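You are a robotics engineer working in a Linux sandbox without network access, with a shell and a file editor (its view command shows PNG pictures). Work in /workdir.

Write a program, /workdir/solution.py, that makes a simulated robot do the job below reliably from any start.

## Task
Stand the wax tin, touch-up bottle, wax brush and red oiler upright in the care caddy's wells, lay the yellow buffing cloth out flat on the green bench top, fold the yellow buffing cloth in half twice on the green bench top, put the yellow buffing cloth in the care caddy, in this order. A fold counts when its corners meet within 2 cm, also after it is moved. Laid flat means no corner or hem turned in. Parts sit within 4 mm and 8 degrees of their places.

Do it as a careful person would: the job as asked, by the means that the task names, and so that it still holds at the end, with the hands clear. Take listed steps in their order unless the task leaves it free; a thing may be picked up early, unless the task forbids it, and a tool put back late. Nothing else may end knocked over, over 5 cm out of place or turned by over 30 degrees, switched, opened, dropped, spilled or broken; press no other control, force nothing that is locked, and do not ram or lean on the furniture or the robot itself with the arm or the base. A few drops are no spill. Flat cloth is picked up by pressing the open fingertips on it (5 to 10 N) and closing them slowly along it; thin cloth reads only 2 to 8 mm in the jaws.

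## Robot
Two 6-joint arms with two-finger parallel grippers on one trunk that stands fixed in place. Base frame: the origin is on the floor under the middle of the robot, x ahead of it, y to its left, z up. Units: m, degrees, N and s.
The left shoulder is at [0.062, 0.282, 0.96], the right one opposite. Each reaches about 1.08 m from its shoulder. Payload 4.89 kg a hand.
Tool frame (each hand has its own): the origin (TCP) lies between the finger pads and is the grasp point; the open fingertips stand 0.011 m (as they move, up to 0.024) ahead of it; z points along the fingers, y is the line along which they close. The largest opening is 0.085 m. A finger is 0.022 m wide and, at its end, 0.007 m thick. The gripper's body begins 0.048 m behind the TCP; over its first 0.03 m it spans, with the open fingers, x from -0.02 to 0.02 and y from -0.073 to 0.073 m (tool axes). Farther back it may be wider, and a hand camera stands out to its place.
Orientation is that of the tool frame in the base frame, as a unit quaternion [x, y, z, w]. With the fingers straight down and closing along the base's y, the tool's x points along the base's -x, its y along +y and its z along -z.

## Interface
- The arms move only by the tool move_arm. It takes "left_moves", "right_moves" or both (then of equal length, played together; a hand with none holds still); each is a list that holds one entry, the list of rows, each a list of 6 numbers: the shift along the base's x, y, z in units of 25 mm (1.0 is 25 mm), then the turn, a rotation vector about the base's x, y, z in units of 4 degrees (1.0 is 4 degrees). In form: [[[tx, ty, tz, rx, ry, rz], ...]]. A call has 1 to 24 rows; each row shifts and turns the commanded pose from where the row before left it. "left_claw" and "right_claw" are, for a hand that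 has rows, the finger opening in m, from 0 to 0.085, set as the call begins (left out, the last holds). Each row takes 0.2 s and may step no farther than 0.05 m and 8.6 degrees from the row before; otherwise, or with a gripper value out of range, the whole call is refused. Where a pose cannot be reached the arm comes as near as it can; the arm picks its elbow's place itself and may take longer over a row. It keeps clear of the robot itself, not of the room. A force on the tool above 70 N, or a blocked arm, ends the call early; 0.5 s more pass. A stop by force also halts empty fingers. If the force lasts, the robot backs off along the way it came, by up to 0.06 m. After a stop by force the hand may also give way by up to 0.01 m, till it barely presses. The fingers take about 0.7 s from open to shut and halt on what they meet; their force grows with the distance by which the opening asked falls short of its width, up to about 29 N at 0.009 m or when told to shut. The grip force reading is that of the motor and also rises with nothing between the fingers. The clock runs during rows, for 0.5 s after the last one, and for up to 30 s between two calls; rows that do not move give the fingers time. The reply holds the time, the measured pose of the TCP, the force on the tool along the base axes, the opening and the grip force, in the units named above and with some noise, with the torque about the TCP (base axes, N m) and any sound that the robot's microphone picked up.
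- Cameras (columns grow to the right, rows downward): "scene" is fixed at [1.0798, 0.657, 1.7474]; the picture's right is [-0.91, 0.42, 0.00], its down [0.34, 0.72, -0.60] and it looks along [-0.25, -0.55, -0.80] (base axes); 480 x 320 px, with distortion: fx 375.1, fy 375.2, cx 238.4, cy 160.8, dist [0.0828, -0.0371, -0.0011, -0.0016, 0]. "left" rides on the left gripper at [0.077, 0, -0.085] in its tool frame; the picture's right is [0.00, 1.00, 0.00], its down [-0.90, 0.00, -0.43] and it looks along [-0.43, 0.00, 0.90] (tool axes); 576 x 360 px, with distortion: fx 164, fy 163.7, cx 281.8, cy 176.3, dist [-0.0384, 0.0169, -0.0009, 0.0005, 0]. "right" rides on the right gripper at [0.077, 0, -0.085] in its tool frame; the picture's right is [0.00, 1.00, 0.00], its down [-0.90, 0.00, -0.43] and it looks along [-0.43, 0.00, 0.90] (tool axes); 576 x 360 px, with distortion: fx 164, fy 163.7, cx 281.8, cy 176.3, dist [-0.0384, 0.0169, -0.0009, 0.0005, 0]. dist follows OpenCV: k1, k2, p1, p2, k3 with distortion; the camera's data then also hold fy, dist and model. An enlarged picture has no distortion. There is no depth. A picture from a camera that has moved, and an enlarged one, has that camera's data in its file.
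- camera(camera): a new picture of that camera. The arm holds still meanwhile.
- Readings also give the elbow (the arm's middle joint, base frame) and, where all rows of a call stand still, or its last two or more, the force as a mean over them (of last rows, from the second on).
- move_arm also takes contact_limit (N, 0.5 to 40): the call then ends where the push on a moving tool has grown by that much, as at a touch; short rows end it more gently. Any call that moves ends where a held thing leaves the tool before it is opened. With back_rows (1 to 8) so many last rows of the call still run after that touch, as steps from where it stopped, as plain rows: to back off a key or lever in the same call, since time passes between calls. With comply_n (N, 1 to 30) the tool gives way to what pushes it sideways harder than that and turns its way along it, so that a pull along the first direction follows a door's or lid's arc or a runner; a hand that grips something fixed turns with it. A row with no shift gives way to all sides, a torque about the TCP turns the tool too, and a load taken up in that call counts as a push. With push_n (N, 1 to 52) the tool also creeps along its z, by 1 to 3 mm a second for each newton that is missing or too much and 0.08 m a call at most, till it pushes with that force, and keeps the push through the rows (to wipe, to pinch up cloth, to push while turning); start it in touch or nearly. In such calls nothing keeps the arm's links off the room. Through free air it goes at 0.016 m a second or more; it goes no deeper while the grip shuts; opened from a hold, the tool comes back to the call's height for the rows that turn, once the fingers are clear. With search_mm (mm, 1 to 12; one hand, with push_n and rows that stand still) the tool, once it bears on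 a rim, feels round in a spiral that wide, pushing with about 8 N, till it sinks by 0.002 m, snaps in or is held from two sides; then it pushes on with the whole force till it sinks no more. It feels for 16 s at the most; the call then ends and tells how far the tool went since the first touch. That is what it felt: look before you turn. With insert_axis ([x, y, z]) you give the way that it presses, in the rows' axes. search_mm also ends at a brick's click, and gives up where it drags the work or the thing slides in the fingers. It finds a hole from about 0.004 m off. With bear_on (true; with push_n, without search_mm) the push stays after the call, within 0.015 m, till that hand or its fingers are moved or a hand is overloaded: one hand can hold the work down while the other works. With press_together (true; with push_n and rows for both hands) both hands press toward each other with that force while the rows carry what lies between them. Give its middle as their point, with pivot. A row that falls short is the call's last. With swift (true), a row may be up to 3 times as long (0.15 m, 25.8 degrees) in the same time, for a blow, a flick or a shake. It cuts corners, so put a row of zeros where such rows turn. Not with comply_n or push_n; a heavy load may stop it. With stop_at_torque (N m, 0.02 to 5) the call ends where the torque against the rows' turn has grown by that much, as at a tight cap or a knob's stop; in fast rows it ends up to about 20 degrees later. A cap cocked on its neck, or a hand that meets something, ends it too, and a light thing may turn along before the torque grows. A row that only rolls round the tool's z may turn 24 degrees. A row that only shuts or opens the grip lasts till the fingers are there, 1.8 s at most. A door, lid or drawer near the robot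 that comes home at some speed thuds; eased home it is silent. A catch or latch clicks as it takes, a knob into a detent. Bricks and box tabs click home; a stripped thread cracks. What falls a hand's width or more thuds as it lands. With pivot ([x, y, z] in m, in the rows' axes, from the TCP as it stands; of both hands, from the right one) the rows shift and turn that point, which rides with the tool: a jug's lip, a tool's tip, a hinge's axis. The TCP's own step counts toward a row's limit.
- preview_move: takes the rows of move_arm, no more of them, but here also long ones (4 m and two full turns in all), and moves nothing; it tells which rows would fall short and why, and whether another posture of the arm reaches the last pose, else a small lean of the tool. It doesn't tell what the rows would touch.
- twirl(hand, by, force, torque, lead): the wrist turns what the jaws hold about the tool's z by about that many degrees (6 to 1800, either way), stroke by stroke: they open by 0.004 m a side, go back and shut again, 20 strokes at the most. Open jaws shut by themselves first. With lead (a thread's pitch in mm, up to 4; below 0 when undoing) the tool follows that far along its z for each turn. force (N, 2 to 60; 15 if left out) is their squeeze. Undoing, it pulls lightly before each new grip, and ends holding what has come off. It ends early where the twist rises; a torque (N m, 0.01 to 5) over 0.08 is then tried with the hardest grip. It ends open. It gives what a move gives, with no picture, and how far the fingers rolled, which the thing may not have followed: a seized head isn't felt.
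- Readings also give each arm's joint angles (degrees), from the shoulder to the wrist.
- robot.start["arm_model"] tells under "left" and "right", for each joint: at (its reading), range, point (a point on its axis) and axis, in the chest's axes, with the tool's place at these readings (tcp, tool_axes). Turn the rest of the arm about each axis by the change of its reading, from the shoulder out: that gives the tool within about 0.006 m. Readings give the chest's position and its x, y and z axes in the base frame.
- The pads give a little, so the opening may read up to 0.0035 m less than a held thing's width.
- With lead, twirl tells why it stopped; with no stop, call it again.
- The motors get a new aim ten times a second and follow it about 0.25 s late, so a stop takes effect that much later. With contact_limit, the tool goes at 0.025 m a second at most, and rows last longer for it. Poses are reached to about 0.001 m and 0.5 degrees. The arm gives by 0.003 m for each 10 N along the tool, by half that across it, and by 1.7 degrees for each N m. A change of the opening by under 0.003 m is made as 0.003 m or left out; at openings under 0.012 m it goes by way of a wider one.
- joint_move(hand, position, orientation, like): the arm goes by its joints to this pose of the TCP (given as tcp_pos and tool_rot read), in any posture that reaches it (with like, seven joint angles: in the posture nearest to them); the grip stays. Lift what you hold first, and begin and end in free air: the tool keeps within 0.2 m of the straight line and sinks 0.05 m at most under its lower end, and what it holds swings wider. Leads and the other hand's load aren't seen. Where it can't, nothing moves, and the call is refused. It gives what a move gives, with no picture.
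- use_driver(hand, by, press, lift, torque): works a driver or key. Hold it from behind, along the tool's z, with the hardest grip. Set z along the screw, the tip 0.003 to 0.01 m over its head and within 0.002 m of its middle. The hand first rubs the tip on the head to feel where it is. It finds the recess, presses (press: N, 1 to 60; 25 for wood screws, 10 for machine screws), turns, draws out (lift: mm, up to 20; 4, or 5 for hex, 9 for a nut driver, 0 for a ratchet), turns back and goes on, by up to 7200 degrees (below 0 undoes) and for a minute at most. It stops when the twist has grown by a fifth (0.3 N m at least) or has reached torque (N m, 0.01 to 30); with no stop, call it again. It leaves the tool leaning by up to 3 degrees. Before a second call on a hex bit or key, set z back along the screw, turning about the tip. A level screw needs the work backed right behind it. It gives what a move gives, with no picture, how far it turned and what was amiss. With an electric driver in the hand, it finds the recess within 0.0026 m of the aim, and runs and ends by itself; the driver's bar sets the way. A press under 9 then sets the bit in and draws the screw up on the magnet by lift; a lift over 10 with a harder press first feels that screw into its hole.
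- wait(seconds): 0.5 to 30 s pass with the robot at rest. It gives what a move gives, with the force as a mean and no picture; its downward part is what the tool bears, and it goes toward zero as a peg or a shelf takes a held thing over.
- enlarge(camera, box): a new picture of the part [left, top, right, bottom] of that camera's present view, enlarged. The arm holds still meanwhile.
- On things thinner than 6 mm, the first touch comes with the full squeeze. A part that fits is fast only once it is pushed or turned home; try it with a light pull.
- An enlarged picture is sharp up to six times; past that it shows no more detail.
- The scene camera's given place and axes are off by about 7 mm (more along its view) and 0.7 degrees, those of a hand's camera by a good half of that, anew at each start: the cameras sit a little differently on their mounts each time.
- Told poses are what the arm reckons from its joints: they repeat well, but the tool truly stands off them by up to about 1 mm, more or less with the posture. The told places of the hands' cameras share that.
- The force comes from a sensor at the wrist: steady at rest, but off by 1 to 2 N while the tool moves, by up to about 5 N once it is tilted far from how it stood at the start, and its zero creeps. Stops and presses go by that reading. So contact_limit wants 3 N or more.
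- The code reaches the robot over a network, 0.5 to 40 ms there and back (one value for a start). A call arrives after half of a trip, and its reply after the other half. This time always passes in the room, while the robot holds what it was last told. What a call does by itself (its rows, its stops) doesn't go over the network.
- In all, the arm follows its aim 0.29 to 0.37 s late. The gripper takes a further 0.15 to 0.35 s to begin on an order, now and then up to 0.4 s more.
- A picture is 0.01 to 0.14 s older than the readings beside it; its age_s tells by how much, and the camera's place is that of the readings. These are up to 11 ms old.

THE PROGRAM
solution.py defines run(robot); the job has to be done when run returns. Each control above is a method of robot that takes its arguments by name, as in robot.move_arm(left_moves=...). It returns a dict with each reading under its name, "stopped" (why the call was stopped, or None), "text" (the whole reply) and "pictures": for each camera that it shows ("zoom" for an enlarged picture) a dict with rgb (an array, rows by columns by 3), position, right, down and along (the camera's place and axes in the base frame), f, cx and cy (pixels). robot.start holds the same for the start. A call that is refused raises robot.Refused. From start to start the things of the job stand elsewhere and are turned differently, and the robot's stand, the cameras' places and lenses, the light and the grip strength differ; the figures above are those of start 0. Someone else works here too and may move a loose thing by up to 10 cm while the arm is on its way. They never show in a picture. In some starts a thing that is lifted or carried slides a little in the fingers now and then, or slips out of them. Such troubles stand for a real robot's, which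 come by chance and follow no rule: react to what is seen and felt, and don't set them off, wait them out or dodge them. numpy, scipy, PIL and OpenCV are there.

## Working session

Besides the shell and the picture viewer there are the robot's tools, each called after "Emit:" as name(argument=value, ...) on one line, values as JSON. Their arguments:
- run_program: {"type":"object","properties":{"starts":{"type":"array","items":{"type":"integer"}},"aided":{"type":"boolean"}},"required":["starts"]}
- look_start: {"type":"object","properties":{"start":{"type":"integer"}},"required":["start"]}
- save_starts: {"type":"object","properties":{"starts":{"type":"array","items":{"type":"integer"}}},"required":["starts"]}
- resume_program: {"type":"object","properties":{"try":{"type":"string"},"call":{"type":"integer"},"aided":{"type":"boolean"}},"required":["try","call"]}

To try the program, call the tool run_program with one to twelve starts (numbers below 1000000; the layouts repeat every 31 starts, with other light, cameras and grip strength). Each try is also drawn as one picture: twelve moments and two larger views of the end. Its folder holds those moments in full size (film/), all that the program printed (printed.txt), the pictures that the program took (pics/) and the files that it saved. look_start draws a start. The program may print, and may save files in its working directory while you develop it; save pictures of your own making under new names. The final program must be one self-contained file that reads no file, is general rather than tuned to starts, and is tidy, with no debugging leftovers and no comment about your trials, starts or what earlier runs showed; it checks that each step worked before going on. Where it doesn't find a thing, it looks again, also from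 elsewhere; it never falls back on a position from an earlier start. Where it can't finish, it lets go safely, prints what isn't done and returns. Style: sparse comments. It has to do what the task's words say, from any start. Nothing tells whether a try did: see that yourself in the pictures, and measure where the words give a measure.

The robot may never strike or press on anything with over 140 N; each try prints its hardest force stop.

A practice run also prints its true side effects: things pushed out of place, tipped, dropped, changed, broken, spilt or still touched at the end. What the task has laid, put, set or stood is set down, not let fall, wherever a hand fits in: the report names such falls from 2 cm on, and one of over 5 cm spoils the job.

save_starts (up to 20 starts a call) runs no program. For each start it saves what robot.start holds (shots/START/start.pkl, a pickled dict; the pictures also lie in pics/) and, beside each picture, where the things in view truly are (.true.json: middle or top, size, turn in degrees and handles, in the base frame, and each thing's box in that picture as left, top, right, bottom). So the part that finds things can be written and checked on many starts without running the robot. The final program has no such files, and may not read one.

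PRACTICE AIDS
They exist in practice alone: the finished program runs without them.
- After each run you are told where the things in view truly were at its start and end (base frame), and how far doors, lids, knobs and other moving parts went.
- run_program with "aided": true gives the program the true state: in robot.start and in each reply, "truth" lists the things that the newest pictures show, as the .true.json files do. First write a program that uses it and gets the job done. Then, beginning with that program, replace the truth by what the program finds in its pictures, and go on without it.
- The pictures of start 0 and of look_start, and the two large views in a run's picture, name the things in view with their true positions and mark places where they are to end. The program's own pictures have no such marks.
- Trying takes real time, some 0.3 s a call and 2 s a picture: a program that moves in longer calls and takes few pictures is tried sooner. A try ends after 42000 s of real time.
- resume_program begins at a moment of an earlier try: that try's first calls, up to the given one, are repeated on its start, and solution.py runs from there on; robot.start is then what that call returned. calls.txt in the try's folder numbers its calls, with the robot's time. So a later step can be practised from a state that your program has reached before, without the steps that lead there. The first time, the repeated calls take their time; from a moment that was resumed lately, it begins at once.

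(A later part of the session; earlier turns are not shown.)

```bash
cd /workdir && cat src/e_see.py src/f_items.py
```

```text
# ---------------------------------------------------------------- finding things

# outlines from foot to top: height and radius in mm, and the colour from there on
SHAPES = {
    'wax tin': ((6, 28, 'brown'), (29, 28, None), (41, 28, 'white'), (41, 23, 'lid'), (41, 0, None)),
    'touch-up bottle': ((1, 18, 'white'), (21, 18, 'navy'), (56, 18, 'white'), (65, 14.5, None), (68, 11.3, 'navy'),
                        (86, 11.3, 'navy'), (86, 0, None)),
    'wax brush': ((1, 13, 'brown'), (22, 13, 'brown'), (34, 10.5, 'brown'), (45, 12, 'gold'), (58, 11.7, 'tan'),
                  (76, 13.5, 'tan'), (83, 9, 'tan'), (83, 0, None)),
    'red oiler': ((1, 11, 'red'), (46, 11, 'red'), (53, 7, 'white'), (61, 7, 'white'), (63, 2.5, 'white'), (84, 1.5, None)),
}


def climb(score, start, step, rounds):
    """Search ever finer grids round the best point so far; gives the point and its score."""
    offsets = grid(*[span(2, 1) if s else [0] for s in step]).reshape(-1, len(step)) * step
    for k in range(rounds):
        values = score(start + offsets / 2 ** k)
        start = start + offsets[np.argmax(values)] / 2 ** k
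    return start, values.max()


def likeness(view, name, fine=1):
    """A function that tells how much the picture looks like an item with given feet and axes."""
    images = {colour: view.match(colour) for _, _, colour in SHAPES[name] if colour}
    around = np.radians(np.arange(0, 360, 45 / fine))[:, None]
    along = (np.arange(2 * fine) + .5)[:, None, None] / (2 * fine)

    def score(feet, axes=UP, floor=BENCH_Z):
        feet, axes = feet[:, None, None], np.broadcast_to(axes, feet.shape)[:, None, None]
        side = unit(np.cross(axes, view.pos - feet))
        out = np.cos(around) * np.cross(side, axes) + np.sin(around) * side
        total = weights = 1e-9
        for (z0, r0, colour), (z1, r1, _) in zip(SHAPES[name], SHAPES[name][1:]):
            if colour:
                radius = r0 + along * (r1 - r0)
                P = feet + (radius * out + (z0 + along * (z1 - z0)) * axes) / 1000
                facing = ((out * (z1 - z0) + axes * (r0 - r1)) * unit(view.pos - P)).sum(-1)
                seen = np.maximum(facing, 0) * radius[..., 0] * view.shows(P) * (P[..., 2] > np.reshape(floor, (-1, 1, 1)))
                share = (seen * sample(images[colour], view.px(P))).sum((1, 2)) / (seen.sum((1, 2)) + 1e-9)
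                weight = seen.mean((1, 2)) ** .7
                total, weights = total + weight * np.log(share + .1), weights + weight
        return np.where(weights > 1e-6, np.exp(total / weights) - .1, 0)

    return score


def bench_green(view):
    points = grid(np.arange(.66, 1.2, .01), np.arange(-.45, .35, .01), [BENCH_Z]).reshape(-1, 3)
    tints = sample(view.tints() + view.green, view.px(points[view.shows(points)]))
    return np.median(tints[norm((tints - np.median(tints, 0))[:, :2]) < .1], 0)


def seen_as(views, colour, points):
    """How well each picture shows a colour at the points; nan where it doesn't show them."""
    return np.array([np.where(view.shows(points), sample(view.match(colour), view.px(points)), np.nan) for view in views])


def find_bench(world, views):
    x, y = np.arange(.45, .95, .001), np.arange(-.3, .7, .001)
    green = np.nan_to_num(np.fmax.reduce(seen_as(views, 'green', grid(x, y, [BENCH_Z])[:, :, 0])))
    world.front = x[np.argmax(gaussian_filter1d(green[:, y < .3].mean(1), 3, order=1))]
    world.left = y[np.argmin(gaussian_filter1d(green[x > world.front].mean(0), 3, order=1))]
    world.back, world.right = world.front + BENCH_SIZE[0], world.left - BENCH_SIZE[1]
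    return np.median(green[x > world.front][:, y < world.left]) > .5


def caddy_edges():
    """Points on the caddy's outline, then on the rims of its hollows, and the way off the wood at each."""
    points, outward = [], []
    for middle, half, sign in ((vec(0, 0), CADDY_HALF, 1), (vec(0, TRAY_ROW), vec(TRAY_HALF, TRAY_HALF), -1)):
        for normal in heading(vec(0, 90, 180, 270))[:, :2]:
            points.append(middle + half * (normal + span(.96, .08)[:, None] * normal[::-1]))
            outward.append(np.tile(sign * normal, (len(points[-1]), 1)))
    for item in ITEMS.values():
        outward.append(-heading(np.arange(0, 360, 20))[:, :2])
        points.append((item.well, WELL_ROW) - item.bore * outward[-1])
    return np.vstack(points), np.vstack(outward)


def caddy_points(caddies, local, z):
    """Base-frame places of points in the caddy's axes, for each of several poses."""
    x, y, yaw = caddies.T[:, :, None]
    return np.stack([x, y, 0 * x], -1) + local[:, :1] * heading(yaw) + local[:, 1:] * heading(yaw + 90) + np.c_[z] * UP


def fit_caddy(view, caddy, focus=None):
    """Lay the caddy's edges on those of the picture, above all the ones near a focus."""
    local, outward = caddy_edges()
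    outer = (np.abs(local) - CADDY_HALF).max(1) > -.001
    outward = caddy_points(caddy[None] * (0, 0, 1), outward, 0)[0]
    facing = (outward * (view.pos - caddy_points(caddy[None], local, 0)[0])).sum(1) > 0
    z = np.where(outer & facing, BENCH_Z, RIM_Z) - .002  # edges show a little low
    points = caddy_points(caddy[None], local, z)[0]
    normals = image_normals(view, points, np.cross(outward, UP))
    weights = view.shows(points) * (1. if focus is None else .1 + np.exp(-norm(points - focus) / .06))
    channels = np.where(outer[:, None], (2.5, 0, 0), (0, 0, 1.5))
    pixels = view.focal[0] / norm(points - view.pos)[:, None]
    for blur, step in ((.003, .005), (.001, .0012), (.0003, .0004)):
        image = view.tints(max(.6 * blur * np.median(pixels), .6))
        across = normals * np.maximum(blur * pixels, 1.2)

        def contrast(caddies):
            uv = view.px(caddy_points(caddies, local, z))
            steps = ((sample(image, uv - across, np.nan) - sample(image, uv + across, np.nan)) * channels).sum(-1)
            return np.nan_to_num(steps / (abs(steps) + .5)) @ weights / (weights.sum() + 1e-9)

        caddy, score = climb(contrast, caddy, vec(step, step, 400 * step), 2)
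    return caddy, score


def find_caddy(world, views):
    x, y = np.arange(world.front, world.back, .005), np.arange(world.right, world.left - .02, .005)
    points = grid(x, y, [RIM_Z - .008])[:, :, 0]
    wood = np.nan_to_num(seen_as(views, 'wood', points) - seen_as(views, 'green', points))
    wood = np.average(wood, 0, [norm(points - view.pos) ** -6 for view in views]).astype(np.float32)
    offsets, best = grid(*[span(.22, .005)] * 2), (-np.inf,)
    for yaw in range(0, 180, 3):
        beyond = (np.abs(offsets @ np.c_[heading(yaw), heading(yaw + 90)][:2]) - CADDY_HALF).max(-1)
        stencil = ((beyond < 0) - 1. * ((beyond > 0) & (beyond < .03))).astype(np.float32)
        fit = cv2.filter2D(wood, -1, stencil, borderType=cv2.BORDER_CONSTANT)
        i, j = np.unravel_index(np.argmax(fit), fit.shape)
        best = max(best, (fit[i, j], x[i], y[j], yaw))
    rough = vec(*best[1:])
    view = min(views, key=lambda view: norm(view.pos[:2] - rough[:2]))
    caddy, score = max((fit_caddy(view, rough + (0, 0, half)) for half in (0, 180)), key=lambda fit: fit[1])
    note('   caddy', caddy.round(4), round(score, 2))  #DEV
    if score > .3:
        world.caddy = caddy
    return score > .3


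def ground(world, name, points):
    """The height at which an item would stand at each point."""
    sunk = (world.tray_distance(points) < 0) | (norm((points - well(world, name))[..., :2]) < .005)
    return np.where(world.caddy_distance(points) > 0, BENCH_Z, np.where(sunk, FLOOR_Z, RIM_Z))


def search_item(world, views, name, feet, fine):
    """The best of some places for a standing item, refined, and its score."""
    scores = [likeness(view, name, fine) for view in views]

    def score(feet):
        feet[:, 2] = ground(world, name, feet)
        home = norm(feet - well(world, name)) < .005
        odds = np.where(home | (world.caddy_distance(feet) > ITEMS[name].radius / 2), 1, .7)
        weights = np.array([view.shows(feet + .03 * UP) / norm(feet - view.pos) ** 2 for view in views])
        values = [score(feet, UP, np.where(home, RIM_Z, BENCH_Z)) for score in scores]
        return odds * (weights * values).sum(0) / (weights.sum(0) + 1e-9)

    foot, value = climb(score, feet[np.argmax(score(feet))], vec(.002, .002, 0), 4)
    foot[2] = ground(world, name, foot)
    return foot, value


def find_items(world, views):
    points = world.raster(.005, [BENCH_Z]).reshape(-1, 3)
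    points = points[np.fmax.reduce(seen_as(views, 'green', points + .03 * UP)) < .4]
    world.feet, world.posts = {}, {}
    for name in ('red oiler', 'touch-up bottle', 'wax tin', 'wax brush'):
        free = distance_to_posts(world, points, name) > ITEMS[name].radius - .004
        foot, score = search_item(world, views, name, np.vstack([points[free], well(world, name)]), 1)
        note('   item', name, foot.round(4), round(score, 2))  #DEV
        if score > .25:
            world.place(name, foot)
    points = world.raster(.015, BENCH_Z + np.arange(.005, .07, .01))
    tops = np.where(np.fmin.reduce(seen_as(views, 'yellow', points)) > .3, points[..., 2], 0).max(-1)
    heap = (tops > 0) & (distance_to_posts(world, points[:, :, 0], None) > .006)
    world.posts['cloth'] = [(x, y, .01, top) for (x, y, _), top in zip(points[heap, 0], tops[heap])]


def find_things(rig):
    """Look over the bench with both hands, each time from other places, and find all that is on it."""
    world = rig.world
    rig.rise(SIDE, .14)
    for _ in range(3):
        world.surveys += 1
        middle = vec(.78, 0, 1.06) + .03 * heading(137 * world.surveys)
        views = []
        for offsets in ({'right': -.26, 'left': .26}, {'left': .46, 'right': 0}):
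            for hand, y in offsets.items():
                rig.reach(hand, (middle + (0, y, 0), tool(0, 8)), .085)
            for hand, y in offsets.items():
                views.append(rig.picture(hand, cube(above(middle + (.1, y, 0), .02), .31, .32, 0)))
                rig.green[hand] = views[-1].green = bench_green(views[-1])
                save('survey', rig, views[-1], hand=hand)  #DEV
        if find_bench(world, views) and find_caddy(world, views):
            return find_items(world, views)
    raise Trouble('the bench and the caddy are not to be seen')


def look_at_item(rig, hand, name, within):
    """Take a close look to place an item exactly; it has to be where it is thought to be."""
    world, item, foot = rig.world, ITEMS[name], rig.world.feet[name]
    view = rig.picture(hand, cube(foot + UP * item.height / 2, item.radius + .02, item.radius + .02, item.height / 2))
    found, score = search_item(world, [view], name, foot + grid(span(.016, .004), span(.016, .004), [0]).reshape(-1, 3), 3)
    save('item', rig, view, hand=hand, name=name, guess=foot)  #DEV
    note('   look', name, ((found - foot) * 1000).round(1), round(score, 2), off_truth(rig, name, found))  #DEV
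    if score < (.2 if seated(world, name) else .35) or norm(found - foot) > within:
        raise Trouble(f'the {name} is not where it was')
    world.place(name, found)


def look_at_caddy(rig, hand, name):
    """Take a close look to place the caddy exactly, above all the well for an item."""
    world = rig.world
    view = rig.picture(hand, caddy_points(world.caddy[None], cube(vec(0, 0), .125, .165), RIM_Z)[0])
    caddy, score = fit_caddy(view, world.caddy, well(world, name) + (RIM_Z - FLOOR_Z) * UP)
    save('caddy', rig, view, hand=hand, guess=world.caddy)  #DEV
    note('   caddy', ((caddy - world.caddy) * (1000, 1000, 1)).round(1), round(score, 2))  #DEV
    if score < .15:
        raise Trouble('the caddy is not where it was')
    inside = [other for other in ITEMS if seated(world, other)]
    world.caddy = caddy
    for other in inside:
        world.place(other, well(world, other))


# ---------------------------------------------------------------- standing the items in their wells

Plan = namedtuple('Plan', 'cost hand lean height yaw_from yaw_to')


def opening(name, spare):
    return min(2 * ITEMS[name].radius + spare, .085)


def grip_pose(name, foot, yaw, lean, height):
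    """The pose that holds a standing item with the fingertips at a height above its foot."""
    R = tool(yaw, lean)
    pad = foot + UP * (height + .011 * abs(np.sin(np.radians(lean))) + .012 * np.cos(np.radians(lean)))
    return pad - R[:, 2] * (tip(opening(name, 0)) - .012), R


def grip_yaws(world, hand, name, foot, lean, height, spare):
    """(cost, yaw) for each heading at which the hand can get at an item."""
    options = []
    for offset in range(-160, 161, 10):
        yaw = radial(hand, foot) + offset
        pose = grip_pose(name, foot, yaw, lean, height)
        if reachable(hand, pose) and reachable(hand, shifted(pose, .08 * UP), 12):
            room = min(world.clearance(arm_balls(hand, shifted(pose, z * UP), opening(name, spare)), [name])
                       for z in (0, .02))
            if room > .003:
                options.append((60 * max(.02 - room, 0) + abs(offset) / 600
                                + max(30 - joints(hand, pose)[2], 0) / 40, yaw))
    return options


def plan_carry(world, hand, name, goal):
    plans = []
    for lean in (0, 8, -8, 15, -15, 22, -22, 28, -28, 35, -35):
        for rank, height in enumerate(ITEMS[name].grips):
            cost = abs(lean) / 22 + .3 * rank
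            if plans and cost >= min(plans).cost:
                continue
            here = grip_yaws(world, hand, name, world.feet[name], lean, height, .028)
            there = grip_yaws(world, hand, name, goal, lean, height, .008) if here else []
            plans += [Plan(cost + a + b + abs(yaw_a - yaw_b) / 600, hand, lean, height, yaw_a, yaw_b)
                      for a, yaw_a in here for b, yaw_b in there]
    return min(plans, default=None)


def free_spot(world, name, near):
    """A place on the bench, clear of everything and in reach of both hands."""
    spots = grid(world.front + np.arange(.06, .2, .02), np.arange(-.16, .21, .02), [BENCH_Z]).reshape(-1, 3)
    room = np.minimum(distance_to_posts(world, spots, name), world.caddy_distance(spots))
    return spots[np.argmin(norm(spots - near) + 20 * np.maximum(ITEMS[name].radius + .055 - room, 0))]


def low_routes(world, name, start, goal):
    """Ways for an item's foot that pass between the other things, the best first."""
    bends = grid(world.front + np.arange(.04, .5, .04), np.arange(world.right + .04, world.left, .04), [0]).reshape(-1, 3)
    bends = np.vstack([(start + goal) / 2, bends])
    t = np.linspace(0, 1, 17)[1:, None]
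    routes = np.concatenate([start + t * (bends[:, None] - start), bends[:, None] + t * (goal - bends[:, None])], 1)
    room = distance_to_posts(world, routes, name) - ITEMS[name].radius
    wanted = np.minimum(.035, .004 + .5 * np.minimum(norm((routes - start)[..., :2]), norm((routes - goal)[..., :2])))
    cost = norm((bends - start)[:, :2]) + norm((bends - goal)[:, :2]) + 10 * np.maximum(wanted - room, 0).max(1)
    routes[..., 2] = BENCH_Z + np.clip(.06 + .6 * (ITEMS[name].radius - world.caddy_distance(routes)), .015, .04)
    return [routes[i] for i in np.argsort(cost) if (room[i] > wanted[i] / 2).all()][:25]


def gripped(rig, hand, name):
    return -.006 < rig.width(hand) - opening(name, 0) < .003


def take(rig, name, plan):
    hand = plan.hand

    def pose(up=0.):
        return shifted(grip_pose(name, rig.world.feet[name], plan.yaw_from, plan.lean, plan.height), up * UP)

    rig.rise([hand], .12)
    rig.move({hand: [pose(.115 - plan.height)]}, claw={hand: opening(name, .028)})
    look_at_item(rig, hand, name, .012)
    rig.move({hand: [pose(ITEMS[name].height + .008 - plan.height)]}, skip=[name])
    if rig.move({hand: [pose()]}, skip=[name], touch=5):
        raise Trouble(f'the fingers met something over the {name}')
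    look_at_item(rig, hand, name, .008)
    rig.move({hand: [pose()]}, skip=[name])
    rig.still({hand: 0})
    if not gripped(rig, hand, name):
        raise Trouble(f'the {name} is not in the hand')


def bring(rig, name, plan, goal):
    """Carry the held item to over a goal: low between the other things, else over them."""
    hand, start = plan.hand, rig.world.feet[name]
    high = [above(start + t * (goal - start), .1) for t in np.linspace(0, 1, 5)] + [above(goal, .04)]
    for route in low_routes(rig.world, name, start, goal) + [high]:
        feet = [above(start, route[0][2] - BENCH_Z), *route]
        way = np.r_[0, np.cumsum(norm(np.diff(feet, axis=0)[:, :2]))]
        turned = np.clip((way / (way[-1] + 1e-6) - .1) / .7, 0, 1)
        path = [grip_pose(name, foot, plan.yaw_from + t * (plan.yaw_to - plan.yaw_from), plan.lean, plan.height)
                for foot, t in zip(feet, turned)]
        if not rig.fault(rig.track({hand: path}, .16), skip=[name]):
            rig.move({hand: path}, .16, skip=[name])
            break
    else:
        raise Trouble(f'there is no way to carry the {name}')
    if not gripped(rig, hand, name):
        raise Trouble(f'the {name} slipped out')


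def release(rig, name, hand, foot):
    rig.still({hand: opening(name, .01)})
    rig.world.place(name, foot)
    rig.rise([hand], .12, skip=[name])


def set_down(rig, name, plan, spot):
    bring(rig, name, plan, spot)
    pose = grip_pose(name, spot, plan.yaw_to, plan.lean, plan.height)
    rig.move({plan.hand: [shifted(pose, -.006 * UP)]}, skip=[name], touch=4)
    release(rig, name, plan.hand, spot)


def insert(rig, name, plan):
    """Lower the held item into its well, feeling for the opening if it lands on the rim."""
    hand, world = plan.hand, rig.world
    for _ in range(3):
        bring(rig, name, plan, well(world, name))
        aim = well(world, name)
        look_at_caddy(rig, hand, name)
        world.place(name, aim)
        plan = plan._replace(yaw_from=plan.yaw_to)
        if norm(well(world, name) - aim) < .008:
            break
    else:
        raise Trouble('the caddy does not stay put')
    seat = grip_pose(name, well(world, name), plan.yaw_to, plan.lean, plan.height)
    rig.move({hand: [shifted(seat, .034 * UP)]}, skip=[name])
    rig.move({hand: [shifted(seat, -.004 * UP)]}, skip=[name, 'caddy'], touch=5)
    note('   down', name, ((rig.pose(hand)[0] - seat[0]) * 1000).round(1), 'yaw %.0f' % plan.yaw_to)  #DEV
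    if rig.pose(hand)[0][2] > seat[0][2] + .005:
        rig.call('move_arm', **{hand + '_moves': [[[0.] * 6] * 5]}, push_n=8, search_mm=5, insert_axis=[0, 0, -1])
        note('   searched', ((rig.pose(hand)[0] - seat[0]) * 1000).round(1))  #DEV
    if rig.pose(hand)[0][2] > seat[0][2] + .015:
        raise Trouble(f'the {name} does not go into its well')
    release(rig, name, hand, well(world, name))
    look_at_caddy(rig, hand, name)
    look_at_item(rig, hand, name, .005)


def put_back(rig, name, plan):
    """After a mishap: stand a held item on the bench and draw the hands back."""
    hand = plan.hand
    if gripped(rig, hand, name):
        foot = rig.pose(hand)[0] - grip_pose(name, vec(0, 0, 0), rig.yaw(hand), plan.lean, plan.height)[0]
        rig.world.place(name, foot)
        spot = free_spot(rig.world, name, foot)
        yaws = grip_yaws(rig.world, hand, name, spot, plan.lean, plan.height, .008) or [(0, radial(hand, spot))]
        set_down(rig, name, plan._replace(yaw_from=rig.yaw(hand), yaw_to=min(yaws)[1]), spot)
    else:
        rig.still({hand: max(rig.width(hand), opening(name, .01))})
        rig.rise([hand], .12, skip=[name])


def stand_in_well(rig, name):
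    world = rig.world
    for _ in range(8):
        if seated(world, name):
            return
        plan = None
        try:
            if name not in world.feet:
                raise Trouble(f'the {name} is not to be seen')
            plan = plan_carry(world, 'right', name, well(world, name))
            note('ITEM', name, rig.n, plan and np.round(plan[2:], 3))  #DEV
            if plan:
                rig.park('left')
                take(rig, name, plan)
                insert(rig, name, plan)
                continue
            spot = free_spot(world, name, world.feet[name])
            plan = plan_carry(world, 'left', name, spot)
            if not plan:
                raise Trouble(f'neither hand can get at the {name}')
            rig.park('right')
            take(rig, name, plan)
            set_down(rig, name, plan, spot)
        except Trouble as trouble:
            note('TROUBLE', trouble)  #DEV
            if plan:
                put_back(rig, name, plan)
            find_things(rig)
    if not seated(world, name):
        raise Trouble(f'the {name} is not in its well')
```

```bash
cd /workdir && cat src/g_clothsee.py src/h_cloth.py
```

```text
# ---------------------------------------------------------------- seeing the cloth

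CLOTH = 0.336
Corner = namedtuple('Corner', 'point inward angle flaw')


def yellow_contour(view):
    red, blue, _ = view.tints().transpose(2, 0, 1)
    mask = cv2.morphologyEx(((red > .22) & (blue < -.27)).astype(np.uint8), cv2.MORPH_CLOSE, np.ones((3, 3), np.uint8))
    contours = cv2.findContours(mask, cv2.RETR_EXTERNAL, cv2.CHAIN_APPROX_NONE)[0]
    contour = max(contours, key=cv2.contourArea, default=None)
    if contour is None or cv2.contourArea(contour) < 150:
        raise Trouble('the cloth is not in view')
    return contour[:, 0].astype(float)


def outline(view, height=.002):
    """The cloth's outline on the bench, anticlockwise, a point every millimetre."""
    P = view.on(yellow_contour(view), BENCH_Z + height)
    P = gaussian_filter1d(P, 1., axis=0, mode='wrap')
    if cv2.contourArea(P[:, :2].astype(np.float32), True) < 0:
        P = P[::-1]
    P = np.vstack([P, P[:1]])
    along = np.r_[0, np.cumsum(norm(np.diff(P, axis=0)))]
    return np.stack([np.interp(np.arange(0, along[-1], .001), along, P[:, i]) for i in range(3)], -1)


def area(P):
    return cv2.contourArea(P[:, :2].astype(np.float32))


def fit_line(points):
    """Middle, direction (first point to last) and scatter."""
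    middle = points.mean(0)
    _, spread, axes = np.linalg.svd(points - middle, full_matrices=False)
    return middle, axes[0] * np.sign(axes[0] @ (points[-1] - points[0])), spread[1] / np.sqrt(len(points))


def meet(p, d, q, e):
    return p + d * cross(q - p, e)[2] / (cross(d, e)[2] + 1e-9)


def corners_of(view, P):
    """Pointed places of an outline, those most like a flat corner of the cloth first."""
    ahead, behind = np.roll(P, -16, 0) - P, np.roll(P, 16, 0) - P
    bend = np.where(np.cross(ahead, behind)[:, 2] > 0, angle(ahead, behind), 180)
    tints = view.tints()
    found = []
    for i in np.flatnonzero((bend == minimum_filter1d(bend, 25, mode='wrap')) & (bend < 145)):
        (p, d, rough_a), (q, e, rough_b) = [fit_line(P[(i + s * np.arange(5, 30)) % len(P)]) for s in (1, -1)]
        opening, inward = angle(d, e), unit(unit(p - P[i]) + unit(q - P[i]))
        near = P[(i + np.arange(-8, 9)) % len(P)]
        point = near[np.argmin(near @ inward)]
        around = point + .01 * heading(azimuth(-inward) + span(90, 30))
        if (sample(tints, view.px(around))[:, 1] > -.2).mean() < .8:
            continue
        inside = point + np.vstack([r * heading(azimuth(inward) + span(30, 10)) for r in (.012, .02, .028, .036)])
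        blunt = min(norm(near - meet(p, d, q, e)).min(), .02)
        flaw = (max(blunt - .0015, 0) / .002 + max(rough_a + rough_b - .0005, 0) / .001 + max(opening - 97, 0) / 12
                + max(78 - opening, 0) / 20 + sample(tints, view.px(inside))[:, 2].std() / .12)
        found.append(Corner(point, inward, opening, flaw))
    return sorted(found, key=lambda c: c.flaw)


def quadrangle(P):
    """The four corners, anticlockwise, of the straight sides that fit an outline best."""
    a = np.argmax(norm(P - P.mean(0)))
    P = np.roll(P, -a, 0)
    c = np.argmax(norm(P - P[0]))
    offset = np.cross(P[c] - P[0], P - P[0])[:, 2]
    ends = [0, np.argmin(offset), c, np.argmax(offset), len(P)]
    if min(np.diff(ends)) < 40:
        return None
    lines = [fit_line(P[i + (j - i) // 8:j - (j - i) // 8])[:2] for i, j in zip(ends, ends[1:])]
    return np.array([meet(*lines[i - 1], *lines[i]) for i in range(4)])


def sides(Q):
    return norm(np.roll(Q, -1, 0) - Q)


def bluntness(P, Q):
    """How far the outline stays from each corner of its quadrangle."""
    return norm(P - Q[:, None]).min(1)


def misfit(P, short, long):
    """How far an outline is from a rectangle with sharp corners; up to 1 it is one."""
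    Q = quadrangle(P)
    if Q is None:
        return 99.
    errors = min((np.roll(sides(Q), k) - (short, long, short, long) for k in (0, 1)), key=norm)
    skew = abs(norm(Q[0] - Q[2]) - norm(Q[1] - Q[3]))
    note('   shape', (sides(Q) * 1000).round(), 'blunt %.0f skew %.0f area %.3f' % (bluntness(P, Q).max() * 1000, skew * 1000, area(P) / CLOTH ** 2))  #DEV
    return max(bluntness(P, Q).max() / .008, abs(errors).max() / .009, skew / .03, abs(area(P) - area(Q)) / .002)


# ---------------------------------------------------------------- handling the cloth

JAW = .044
INSET = .032
ROUNDS = 12


def caddy_left(world):
    return caddy_points(world.caddy[None], cube(vec(0, 0), *CADDY_HALF), 0)[0, :, 1].max()


def work_middle(world):
    """Where the cloth is to lie flat: at the front of the bench, left of the caddy."""
    return above((world.front + .2, min(max(caddy_left(world) + .26, .11), world.left - .2)), 0)


def holds(rig, hand):
    return .0012 < rig.width(hand) < .025


def need_hold(rig, *hands):
    for hand in hands:
        if not holds(rig, hand):
            raise Trouble(f'the cloth is not in the {hand} hand')


def survey(rig, spot=None, half=.25, hand='left'):
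    """Look down on the cloth, from elsewhere if it is not wholly in view; gives the picture and the outline."""
    spot = work_middle(rig.world) if spot is None else spot
    rig.park(OTHER[hand])
    rig.rise([hand], .12)
    for _ in range(3):
        eye = vec(min(spot[0] + .02, .95), SIDE[hand] * np.clip(SIDE[hand] * spot[1], 0, .5), BENCH_Z + .14 + half / 2)
        rig.reach(hand, pointing(hand, eye, 0), .085)
        view = rig.picture(hand, cube(spot, half, half, 0))
        try:
            P = outline(view)
            if view.shows(P).all():
                break
        except Trouble:
            pass
        P = outline(rig.picture(hand))
        spot, half = (P.min(0) + P.max(0)) / 2, half + .04
    else:
        raise Trouble('the cloth is not wholly in view')
    show_cloth(rig, view, P)  #DEV
    return view, P


def on_cloth(point, yaw, lean, jaw):
    """The pose with both fingertips on the bench, either side of a point."""
    R = tool(yaw, lean)
    edge = .0095 * np.clip(lean / 10, -1, 1) * R[:, 0]
    return above(point, .001) - edge - tip(jaw) * R[:, 2], R


def corner_pose(rig, hand, corner, facing, jaw=JAW):
    """Astride the hem that runs most nearly along a heading, clear of the corner's tip, the outer finger just off it."""
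    half = np.clip(corner.angle / 2, 20, 45)
    options = [(abs(wrap(yaw - facing)) / 2 + abs(lean), side, yaw, lean) for side in (1, -1) for lean in range(-39, 40, 3)
               for yaw in azimuth(corner.inward) + side * half + vec(0, 180)]
    for _, side, yaw, lean in sorted(options):
        hem = azimuth(corner.inward) + side * half
        point = corner.point + INSET * heading(hem) + (jaw / 2 - .002) * heading(hem - 90 * side)
        pose = on_cloth(point, yaw, lean, jaw)
        if (reachable(hand, pose, 20) and reachable(hand, shifted(pose, .125 * UP), 12)
                and rig.world.clearance(arm_balls(hand, pose, jaw)) > .003):
            return pose
    raise Trouble(f'the {hand} hand cannot get at the corner at {corner.point.round(2)}')


def line_pose(rig, hand, point, along, jaw):
    """Astride a line, as upright as the arm allows."""
    for lean in range(0, 40, 2):
        for yaw in sorted(azimuth(along) + vec(0, 180), key=lambda yaw: abs(wrap(yaw - radial(hand, point)))):
            pose = on_cloth(point, yaw, lean, jaw)
            if (reachable(hand, pose) and reachable(hand, shifted(pose, .2 * UP), 10)
                    and rig.world.clearance(arm_balls(hand, pose, jaw)) > .003):
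                return pose
    raise Trouble(f'the {hand} hand cannot get at the cloth')


def closer_look(rig, hand, corner):
    view = rig.picture(hand, cube(corner.point, .06, .06, 0))
    P = outline(view)
    if norm(P - corner.point).min() > .03:
        raise Trouble('the corner is not where it was')
    near = [c for c in corners_of(view, P) if norm(c.point - corner.point) < .035]
    corner = min(near, key=lambda c: c.flaw + norm(c.point - corner.point) / .015,
                 default=corner._replace(point=P[np.argmin(norm(P - corner.point))]))
    show_corner(rig, hand, view, corner)  #DEV
    return corner


def touch_down(rig, poses, jaw):
    """Set the fingertips on the cloth; gives the poses at which they met it."""
    rig.move({hand: [shifted(pose, .05 * UP), shifted(pose, .012 * UP)] for hand, pose in poses.items()},
             .14, dict.fromkeys(poses, jaw))
    for hand, pose in poses.items():
        rig.move({hand: [shifted(pose, -.006 * UP)]}, touch=4)
    return {hand: (rig.pose(hand)[0] - pose[0])[2] * UP for hand, pose in poses.items()}


def press_and_close(rig, poses, jaw):
    """Press the open fingertips on the cloth and close them along it."""
    touch_down(rig, poses, jaw)
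    rig.still(dict.fromkeys(poses, jaw), 1, push_n=7)
    rig.still(dict.fromkeys(poses, 0), 3, push_n=7)
    note('   pinch', *['%s %.4f lean %.0f' % (h, rig.width(h), angle(p[1][:, 2], -UP)) for h, p in poses.items()])  #DEV
    return all(holds(rig, hand) for hand in poses)


def pinch(rig, hand, corner, facing):
    """Take a corner, with a larger bite after each miss; gives the corner as last seen."""
    for jaw in (JAW, .054, .066):
        rig.rise([hand], .085)
        rig.reach(hand, shifted(corner_pose(rig, hand, corner, facing, jaw), .09 * UP), .07)
        corner = closer_look(rig, hand, corner)
        if press_and_close(rig, {hand: corner_pose(rig, hand, corner, facing, jaw)}, jaw):
            return corner
        rig.still({hand: jaw})
    raise Trouble('the corner will not be pinched')


def let_go(rig, *hands, jaw=JAW):
    rig.still({hand: jaw for hand in hands}, 4)
    rig.rise(hands, .09, speed=.15)


def carry(rig, stops, speed=.2):
    """Lead the holding hands through stops: for each hand a list of (fingertip point, yaw)."""
    rig.move({hand: [pointing(hand, *stop) for stop in path] for hand, path in stops.items()}, speed)
    need_hold(rig, *stops)


def carry_between(rig, middles, length, speed=.15):
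    """The same for both hands side by side, a length apart."""
    carry(rig, {hand: [(middle + vec(0, s * length / 2, 0), rig.yaw(hand)) for middle in middles]
                for hand, s in SIDE.items()}, speed)


def stretch(rig):
    """Hold the cloth up between the hands and draw it just taut; gives the span."""
    middle = work_middle(rig.world) + (-.03, 0, .35)
    slack = np.clip(norm(rig.tips('left') - rig.tips('right')) - .01, .21, .33)
    rig.rise(SIDE, .06)
    line, start = rig.tips('left') - rig.tips('right'), (rig.tips('left') + rig.tips('right')) / 2
    length, slant = norm(line[:2]), azimuth(line)
    carry(rig, {hand: [(start + t * (middle - start) + s * (length + t * (slack - length)) / 2 * heading(slant + t * (90 - slant)),
                        rig.yaw(hand) + t * (90 - slant)) for t in (.25, .5, .75, 1)] for hand, s in SIDE.items()})
    rig.move({hand: [pointing(hand, middle + vec(0, s * .21, 0), rig.yaw(hand))] for hand, s in SIDE.items()}, .007, touch=3)
    need_hold(rig, *SIDE)
    length = norm(rig.tips('left') - rig.tips('right'))
    note('   taut %.3f' % length, rig.width('left'), rig.width('right'), 'yaws %.0f %.0f' % (rig.yaw('left'), rig.yaw('right')), 'F', rig.now['left_wrist_force'][1], rig.now['right_wrist_force'][1])  #DEV
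    show_cloth(rig)  #DEV
    return length - .006


def hanging_length(rig, hand):
    """How far the cloth hangs below a hand, seen from the other one."""
    top = rig.tips(hand)
    view = rig.picture(OTHER[hand])
    rays = view.ray(yellow_contour(view))
    level = unit((top - view.pos) * (1, 1, 0))
    heights = view.pos[2] + rays[:, 2] * ((top - view.pos) @ level) / np.maximum(rays @ level, .1)
    return float(np.clip(top[2] - heights.min(), .15, .46))


def take_tip(rig, hand, spot, way, facing):
    """Look round a spot and pinch the corner that sticks out farthest along a way."""
    rig.rise([hand], .1)
    rig.reach(hand, pointing(hand, above(spot + (.02, 0, 0) + .02 * way, .16), 0), .085)
    view = rig.picture(hand, cube(spot, .14, .14, 0))
    tips = [c for c in corners_of(view, outline(view)) if norm(c.point - spot) < .17 and c.inward @ way < 0]
    keep(view, tips, None, 'tip')  #DEV
    if not tips:
        raise Trouble('the end of the cloth is not to be seen')
    return pinch(rig, hand, max(tips, key=lambda c: c.point @ way / .012 - c.flaw), facing)


def draw_out(rig, corner):
    """Hang the cloth up, trail it and take its end, hand over hand, till opposite corners are held."""
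    hand = 'left'
    corner = pinch(rig, hand, corner, azimuth(corner.inward) + 30)
    for last in (False, False, False, True):
        way = vec(0, SIDE[hand], 0)
        spot = above((rig.world.front + .15, min(work_middle(rig.world)[1] - .14 * SIDE[hand], .32)), 0)
        yaw = wrap(rig.yaw(hand) + azimuth(-way) - azimuth(corner.inward))
        watch = spot + (-.22, 0, .24) - .16 * way
        rig.rise([hand], .12)
        rig.reach(OTHER[hand], (watch, tool(azimuth(spot - watch), 65)), .085)
        rig.move({hand: [pointing(hand, above(spot, .48), yaw)]}, rest=2)
        need_hold(rig, hand)
        length = hanging_length(rig, hand)
        note('   hangs %.3f' % length, hand)  #DEV
        show_cloth(rig)  #DEV
        whole = last or length > .365
        stops = [(0, length + .01), (.08, length - .05), (.22, length - .1), (.3, max(length - .22, .06))]
        carry(rig, {hand: [(above(spot + ahead * way, height), yaw) for ahead, height in stops]}, .16)
        if not whole:
            carry(rig, {hand: [(above(spot + .3 * way, .012), yaw)]})
            let_go(rig, hand)
            rig.park(hand)
        hand = OTHER[hand]
        corner = take_tip(rig, hand, spot + .06 * way, -way, -60 * SIDE[hand])
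        if whole:
            return


def take_hem(rig, length):
    """Lay the cloth down doubled over the held diagonal and move the left hand to its far corner."""
    middle = work_middle(rig.world)
    carry_between(rig, [middle + (x, 0, z) for x, z in ((0, .29), (-.06, .21), (-.14, .05), (-.14, .008))], length)
    let_go(rig, 'left')
    show_cloth(rig)  #DEV
    take_tip(rig, 'left', middle + (.04, 0, 0), vec(1, 0, 0), -135)


def lay_away(rig, length):
    """With a hem taut between the hands, draw the cloth over the front edge onto the bench."""
    edge = above((rig.world.front, work_middle(rig.world)[1]), 0)
    carry_between(rig, [edge + (x, 0, z) for x, z in ((-.04, .345), (-.04, .26), (.32, .008))], length)
    show_cloth(rig)  #DEV
    let_go(rig, *SIDE)


def lay_toward(rig, length):
    """Trail the cloth toward the front edge and let the held hem drop over it, so that the pinches open."""
    edge = above((rig.world.front, work_middle(rig.world)[1]), 0)
    far = min(np.sqrt(1.06 ** 2 - (edge[1] - length / 2 + .42) ** 2) + .06 - edge[0], .37)
    carry_between(rig, [edge + (far, 0, .345)], length, .18)
    rig.call('wait', seconds=1.)
    carry_between(rig, [edge + (x, 0, z) for x, z in ((far, .325), (far - .12, .25), (.02, .04), (-.04, .005))], length, .2)
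    show_cloth(rig)  #DEV
    let_go(rig, *SIDE, jaw=.05)


def draw_back(rig):
    """Press the fingertips on the far corners and draw the overhanging cloth onto the bench."""
    Q = quadrangle(survey(rig, work_middle(rig.world) - (.04, 0, 0))[1])
    if Q is None:
        raise Trouble('the cloth shows no far hem')
    left, right = [max(Q, key=lambda q: q[0] + s * q[1]) for s in SIDE.values()]
    middle, slant, half = (left + right) / 2, azimuth(left - right), norm(left - right) / 2 - .035
    if half < .07:
        raise Trouble('the far hem is bunched up')
    start, end = {}, {}
    for hand, s in SIDE.items():
        here = middle - .03 * heading(slant - 90) + s * half * heading(slant)
        there = vec(rig.world.front + CLOTH, middle[1] + s * (half + .001), 0)
        poses = [[on_cloth(point, radial(hand, there), lean, .03) for point in (here, there)] for lean in range(0, 50, 3)]
        start[hand], end[hand] = next((pair for pair in poses if reachable(hand, shifted(pair[1], .07 * UP))), poses[-1])
    depth = touch_down(rig, start, .03)
    rig.move({hand: [shifted(end[hand], depth[hand])] for hand in SIDE}, .06, rest=1, push_n=4)
    rig.rise(SIDE, .07)


def brush_out(rig, corner, inward):
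    """Stroke outward just above the cloth, so that a corner that has curled up lies down again."""
    hand = 'left' if corner[1] > work_middle(rig.world)[1] else 'right'
    yaw = radial(hand, corner) + wrap(azimuth(inward) + 90 - radial(hand, corner), 180)
    end = pointing(hand, above(corner + .006 * inward, .001), yaw)
    start = shifted(end, .06 * inward)
    rig.park(OTHER[hand])
    rig.rise([hand], .08)
    clear = touch_down(rig, {hand: start}, 0)[hand] + .003 * UP
    rig.move({hand: [shifted(start, clear), shifted(end, clear)]}, .05, rest=10)
    rig.rise([hand], .08)


def hem_pairs(rig, corners):
    """Pairs of corners (left hand's, right hand's) that may end one hem, likeliest first."""
    pairs = []
    for a in corners:
        for b in corners:
            line = a.point - b.point
            way = np.sign(cross(line, a.inward + b.inward)[2])
            if .2 < norm(line) < CLOTH + .03 and 10 < azimuth(line) < 150:
                try:
                    poses = [corner_pose(rig, hand, c, azimuth(-SIDE[hand] * line)) for hand, c in zip(SIDE, (a, b))]
                except Trouble:
                    continue
                if gap(*[arm_balls(hand, pose, .07) for hand, pose in zip(SIDE, poses)]) > .025:
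                    square = (angle(a.inward, heading(azimuth(-line) - 45 * way))
                              + angle(b.inward, heading(azimuth(line) + 45 * way)))
                    askew = sum(abs(R[:, 1] @ unit(line)) for _, R in poses)
                    pairs.append((a.flaw + b.flaw + abs(CLOTH - norm(line)) / .04 + square / 40 + 2 * askew + way, a, b))
    return sorted(pairs, key=lambda pair: pair[0])


def give_up_hold(rig):
    """Lower whatever the hands still hold onto the bench, let it go and draw back."""
    middle = work_middle(rig.world)
    hands = [hand for hand in SIDE if holds(rig, hand)]
    for hand in set(SIDE) - set(hands):
        with suppress(Trouble):
            rig.still({hand: max(rig.width(hand), .04)})
            rig.park(hand)
    with suppress(Trouble):
        if any(rig.tips(hand)[2] > BENCH_Z + .03 for hand in hands):
            high = max(max(rig.tips(hand)[2] for hand in hands) - BENCH_Z, .04)
            rig.move({hand: [pointing(hand, middle + (0, SIDE[hand] * .085, height), rig.yaw(hand)) for height in (high, .02)]
                      for hand in hands}, .15)
    for hand in hands:
        with suppress(Trouble):
            let_go(rig, hand)
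            rig.park(hand)


def fetch(rig):
    """Bring back a cloth that has come to lie in the caddy or beside it, out of the left hand's reach."""
    world = rig.world
    P = survey(rig, in_caddy(world.caddy, 0, TRAY_ROW, BENCH_Z), .3, 'right')[1]
    spots = (P[::10] + vec(.2, .5, .8)[:, None, None] * (P.mean(0) - P[::10])).reshape(-1, 3)
    depth = [cv2.pointPolygonTest(P[:, :2].astype(np.float32), tuple(spot[:2]), True) for spot in spots]
    room = np.minimum(np.maximum(world.caddy_distance(spots), -world.tray_distance(spots)), distance_to_posts(world, spots, None) / 2)
    spot = spots[np.argmax(np.minimum(depth, room - .015))]
    pose = shifted(line_pose(rig, 'right', spot, heading(world.caddy[2] + 90), .06), (ground(world, 'wax tin', spot) - BENCH_Z) * UP)
    rig.reach('right', shifted(pose, .12 * UP), .06)
    if not press_and_close(rig, {'right': pose}, .06):
        raise Trouble('the cloth will not be pinched')
    middle = work_middle(world)
    carry(rig, {'right': [(point, rig.yaw('right')) for point in
                          (above(spot, .45), middle + (0, -.08, .45), middle + (0, -.08, .25), middle + (0, .04, .02))]})
    let_go(rig, 'right')


def inspect(rig):
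    """Look at the cloth and, if it lies open, stroke out its blunt corners."""
    view, P = survey(rig)
    Q = quadrangle(P)
    if Q is not None and area(P) > .93 * CLOTH ** 2 and (bluntness(P, Q) > .008).any():
        misfit(P, CLOTH, CLOTH)  #DEV
        for corner in Q[bluntness(P, Q) > .008]:
            note('   brush')  #DEV
            brush_out(rig, corner, unit(Q.mean(0) - corner))
        view, P = survey(rig)
    return view, P


def spread(rig):
    """Lay the cloth out flat."""
    mishaps, turned_over = 0, True
    for attempt in range(ROUNDS):
        try:
            view, P = inspect(rig)
            note('ROUND', attempt, 'call', rig.n)  #DEV
            if misfit(P, CLOTH, CLOTH) < 1 + .1 * max(attempt - 4, 0):
                return
            corners = corners_of(view, P)
            pairs = hem_pairs(rig, corners[:8]) if area(P) > .6 * CLOTH ** 2 else []
            note('   flaws', [round(float(c.flaw), 1) for c in corners[:5]], 'pairs', [(round(float(p[0]), 1), round(float(p[1].point[0] + p[2].point[0]) / 2, 2)) for p in pairs[:3]])  #DEV
            if pairs:
                _, a, b = pairs[mishaps % len(pairs)]
                pinch(rig, 'left', a, azimuth(b.point - a.point))
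                pinch(rig, 'right', b, azimuth(a.point - b.point))
            elif corners:
                draw_out(rig, corners[mishaps % len(corners)])
            else:
                raise Trouble('the cloth shows no corner')
            length = stretch(rig)
            if length > .315:
                take_hem(rig, length)
                pairs, length = [], stretch(rig)
            # Laying away turns the cloth over, which brings up what is tucked under.
            turned_over = not (pairs and turned_over)
            note('   lay', 'away' if turned_over else 'toward')  #DEV
            if turned_over:
                lay_away(rig, length)
            else:
                lay_toward(rig, length)
                draw_back(rig)
            mishaps = 0
        except Trouble as trouble:
            note('TROUBLE', trouble)  #DEV
            mishaps += 1
            give_up_hold(rig)
    raise Trouble('the cloth does not lie flat')
```

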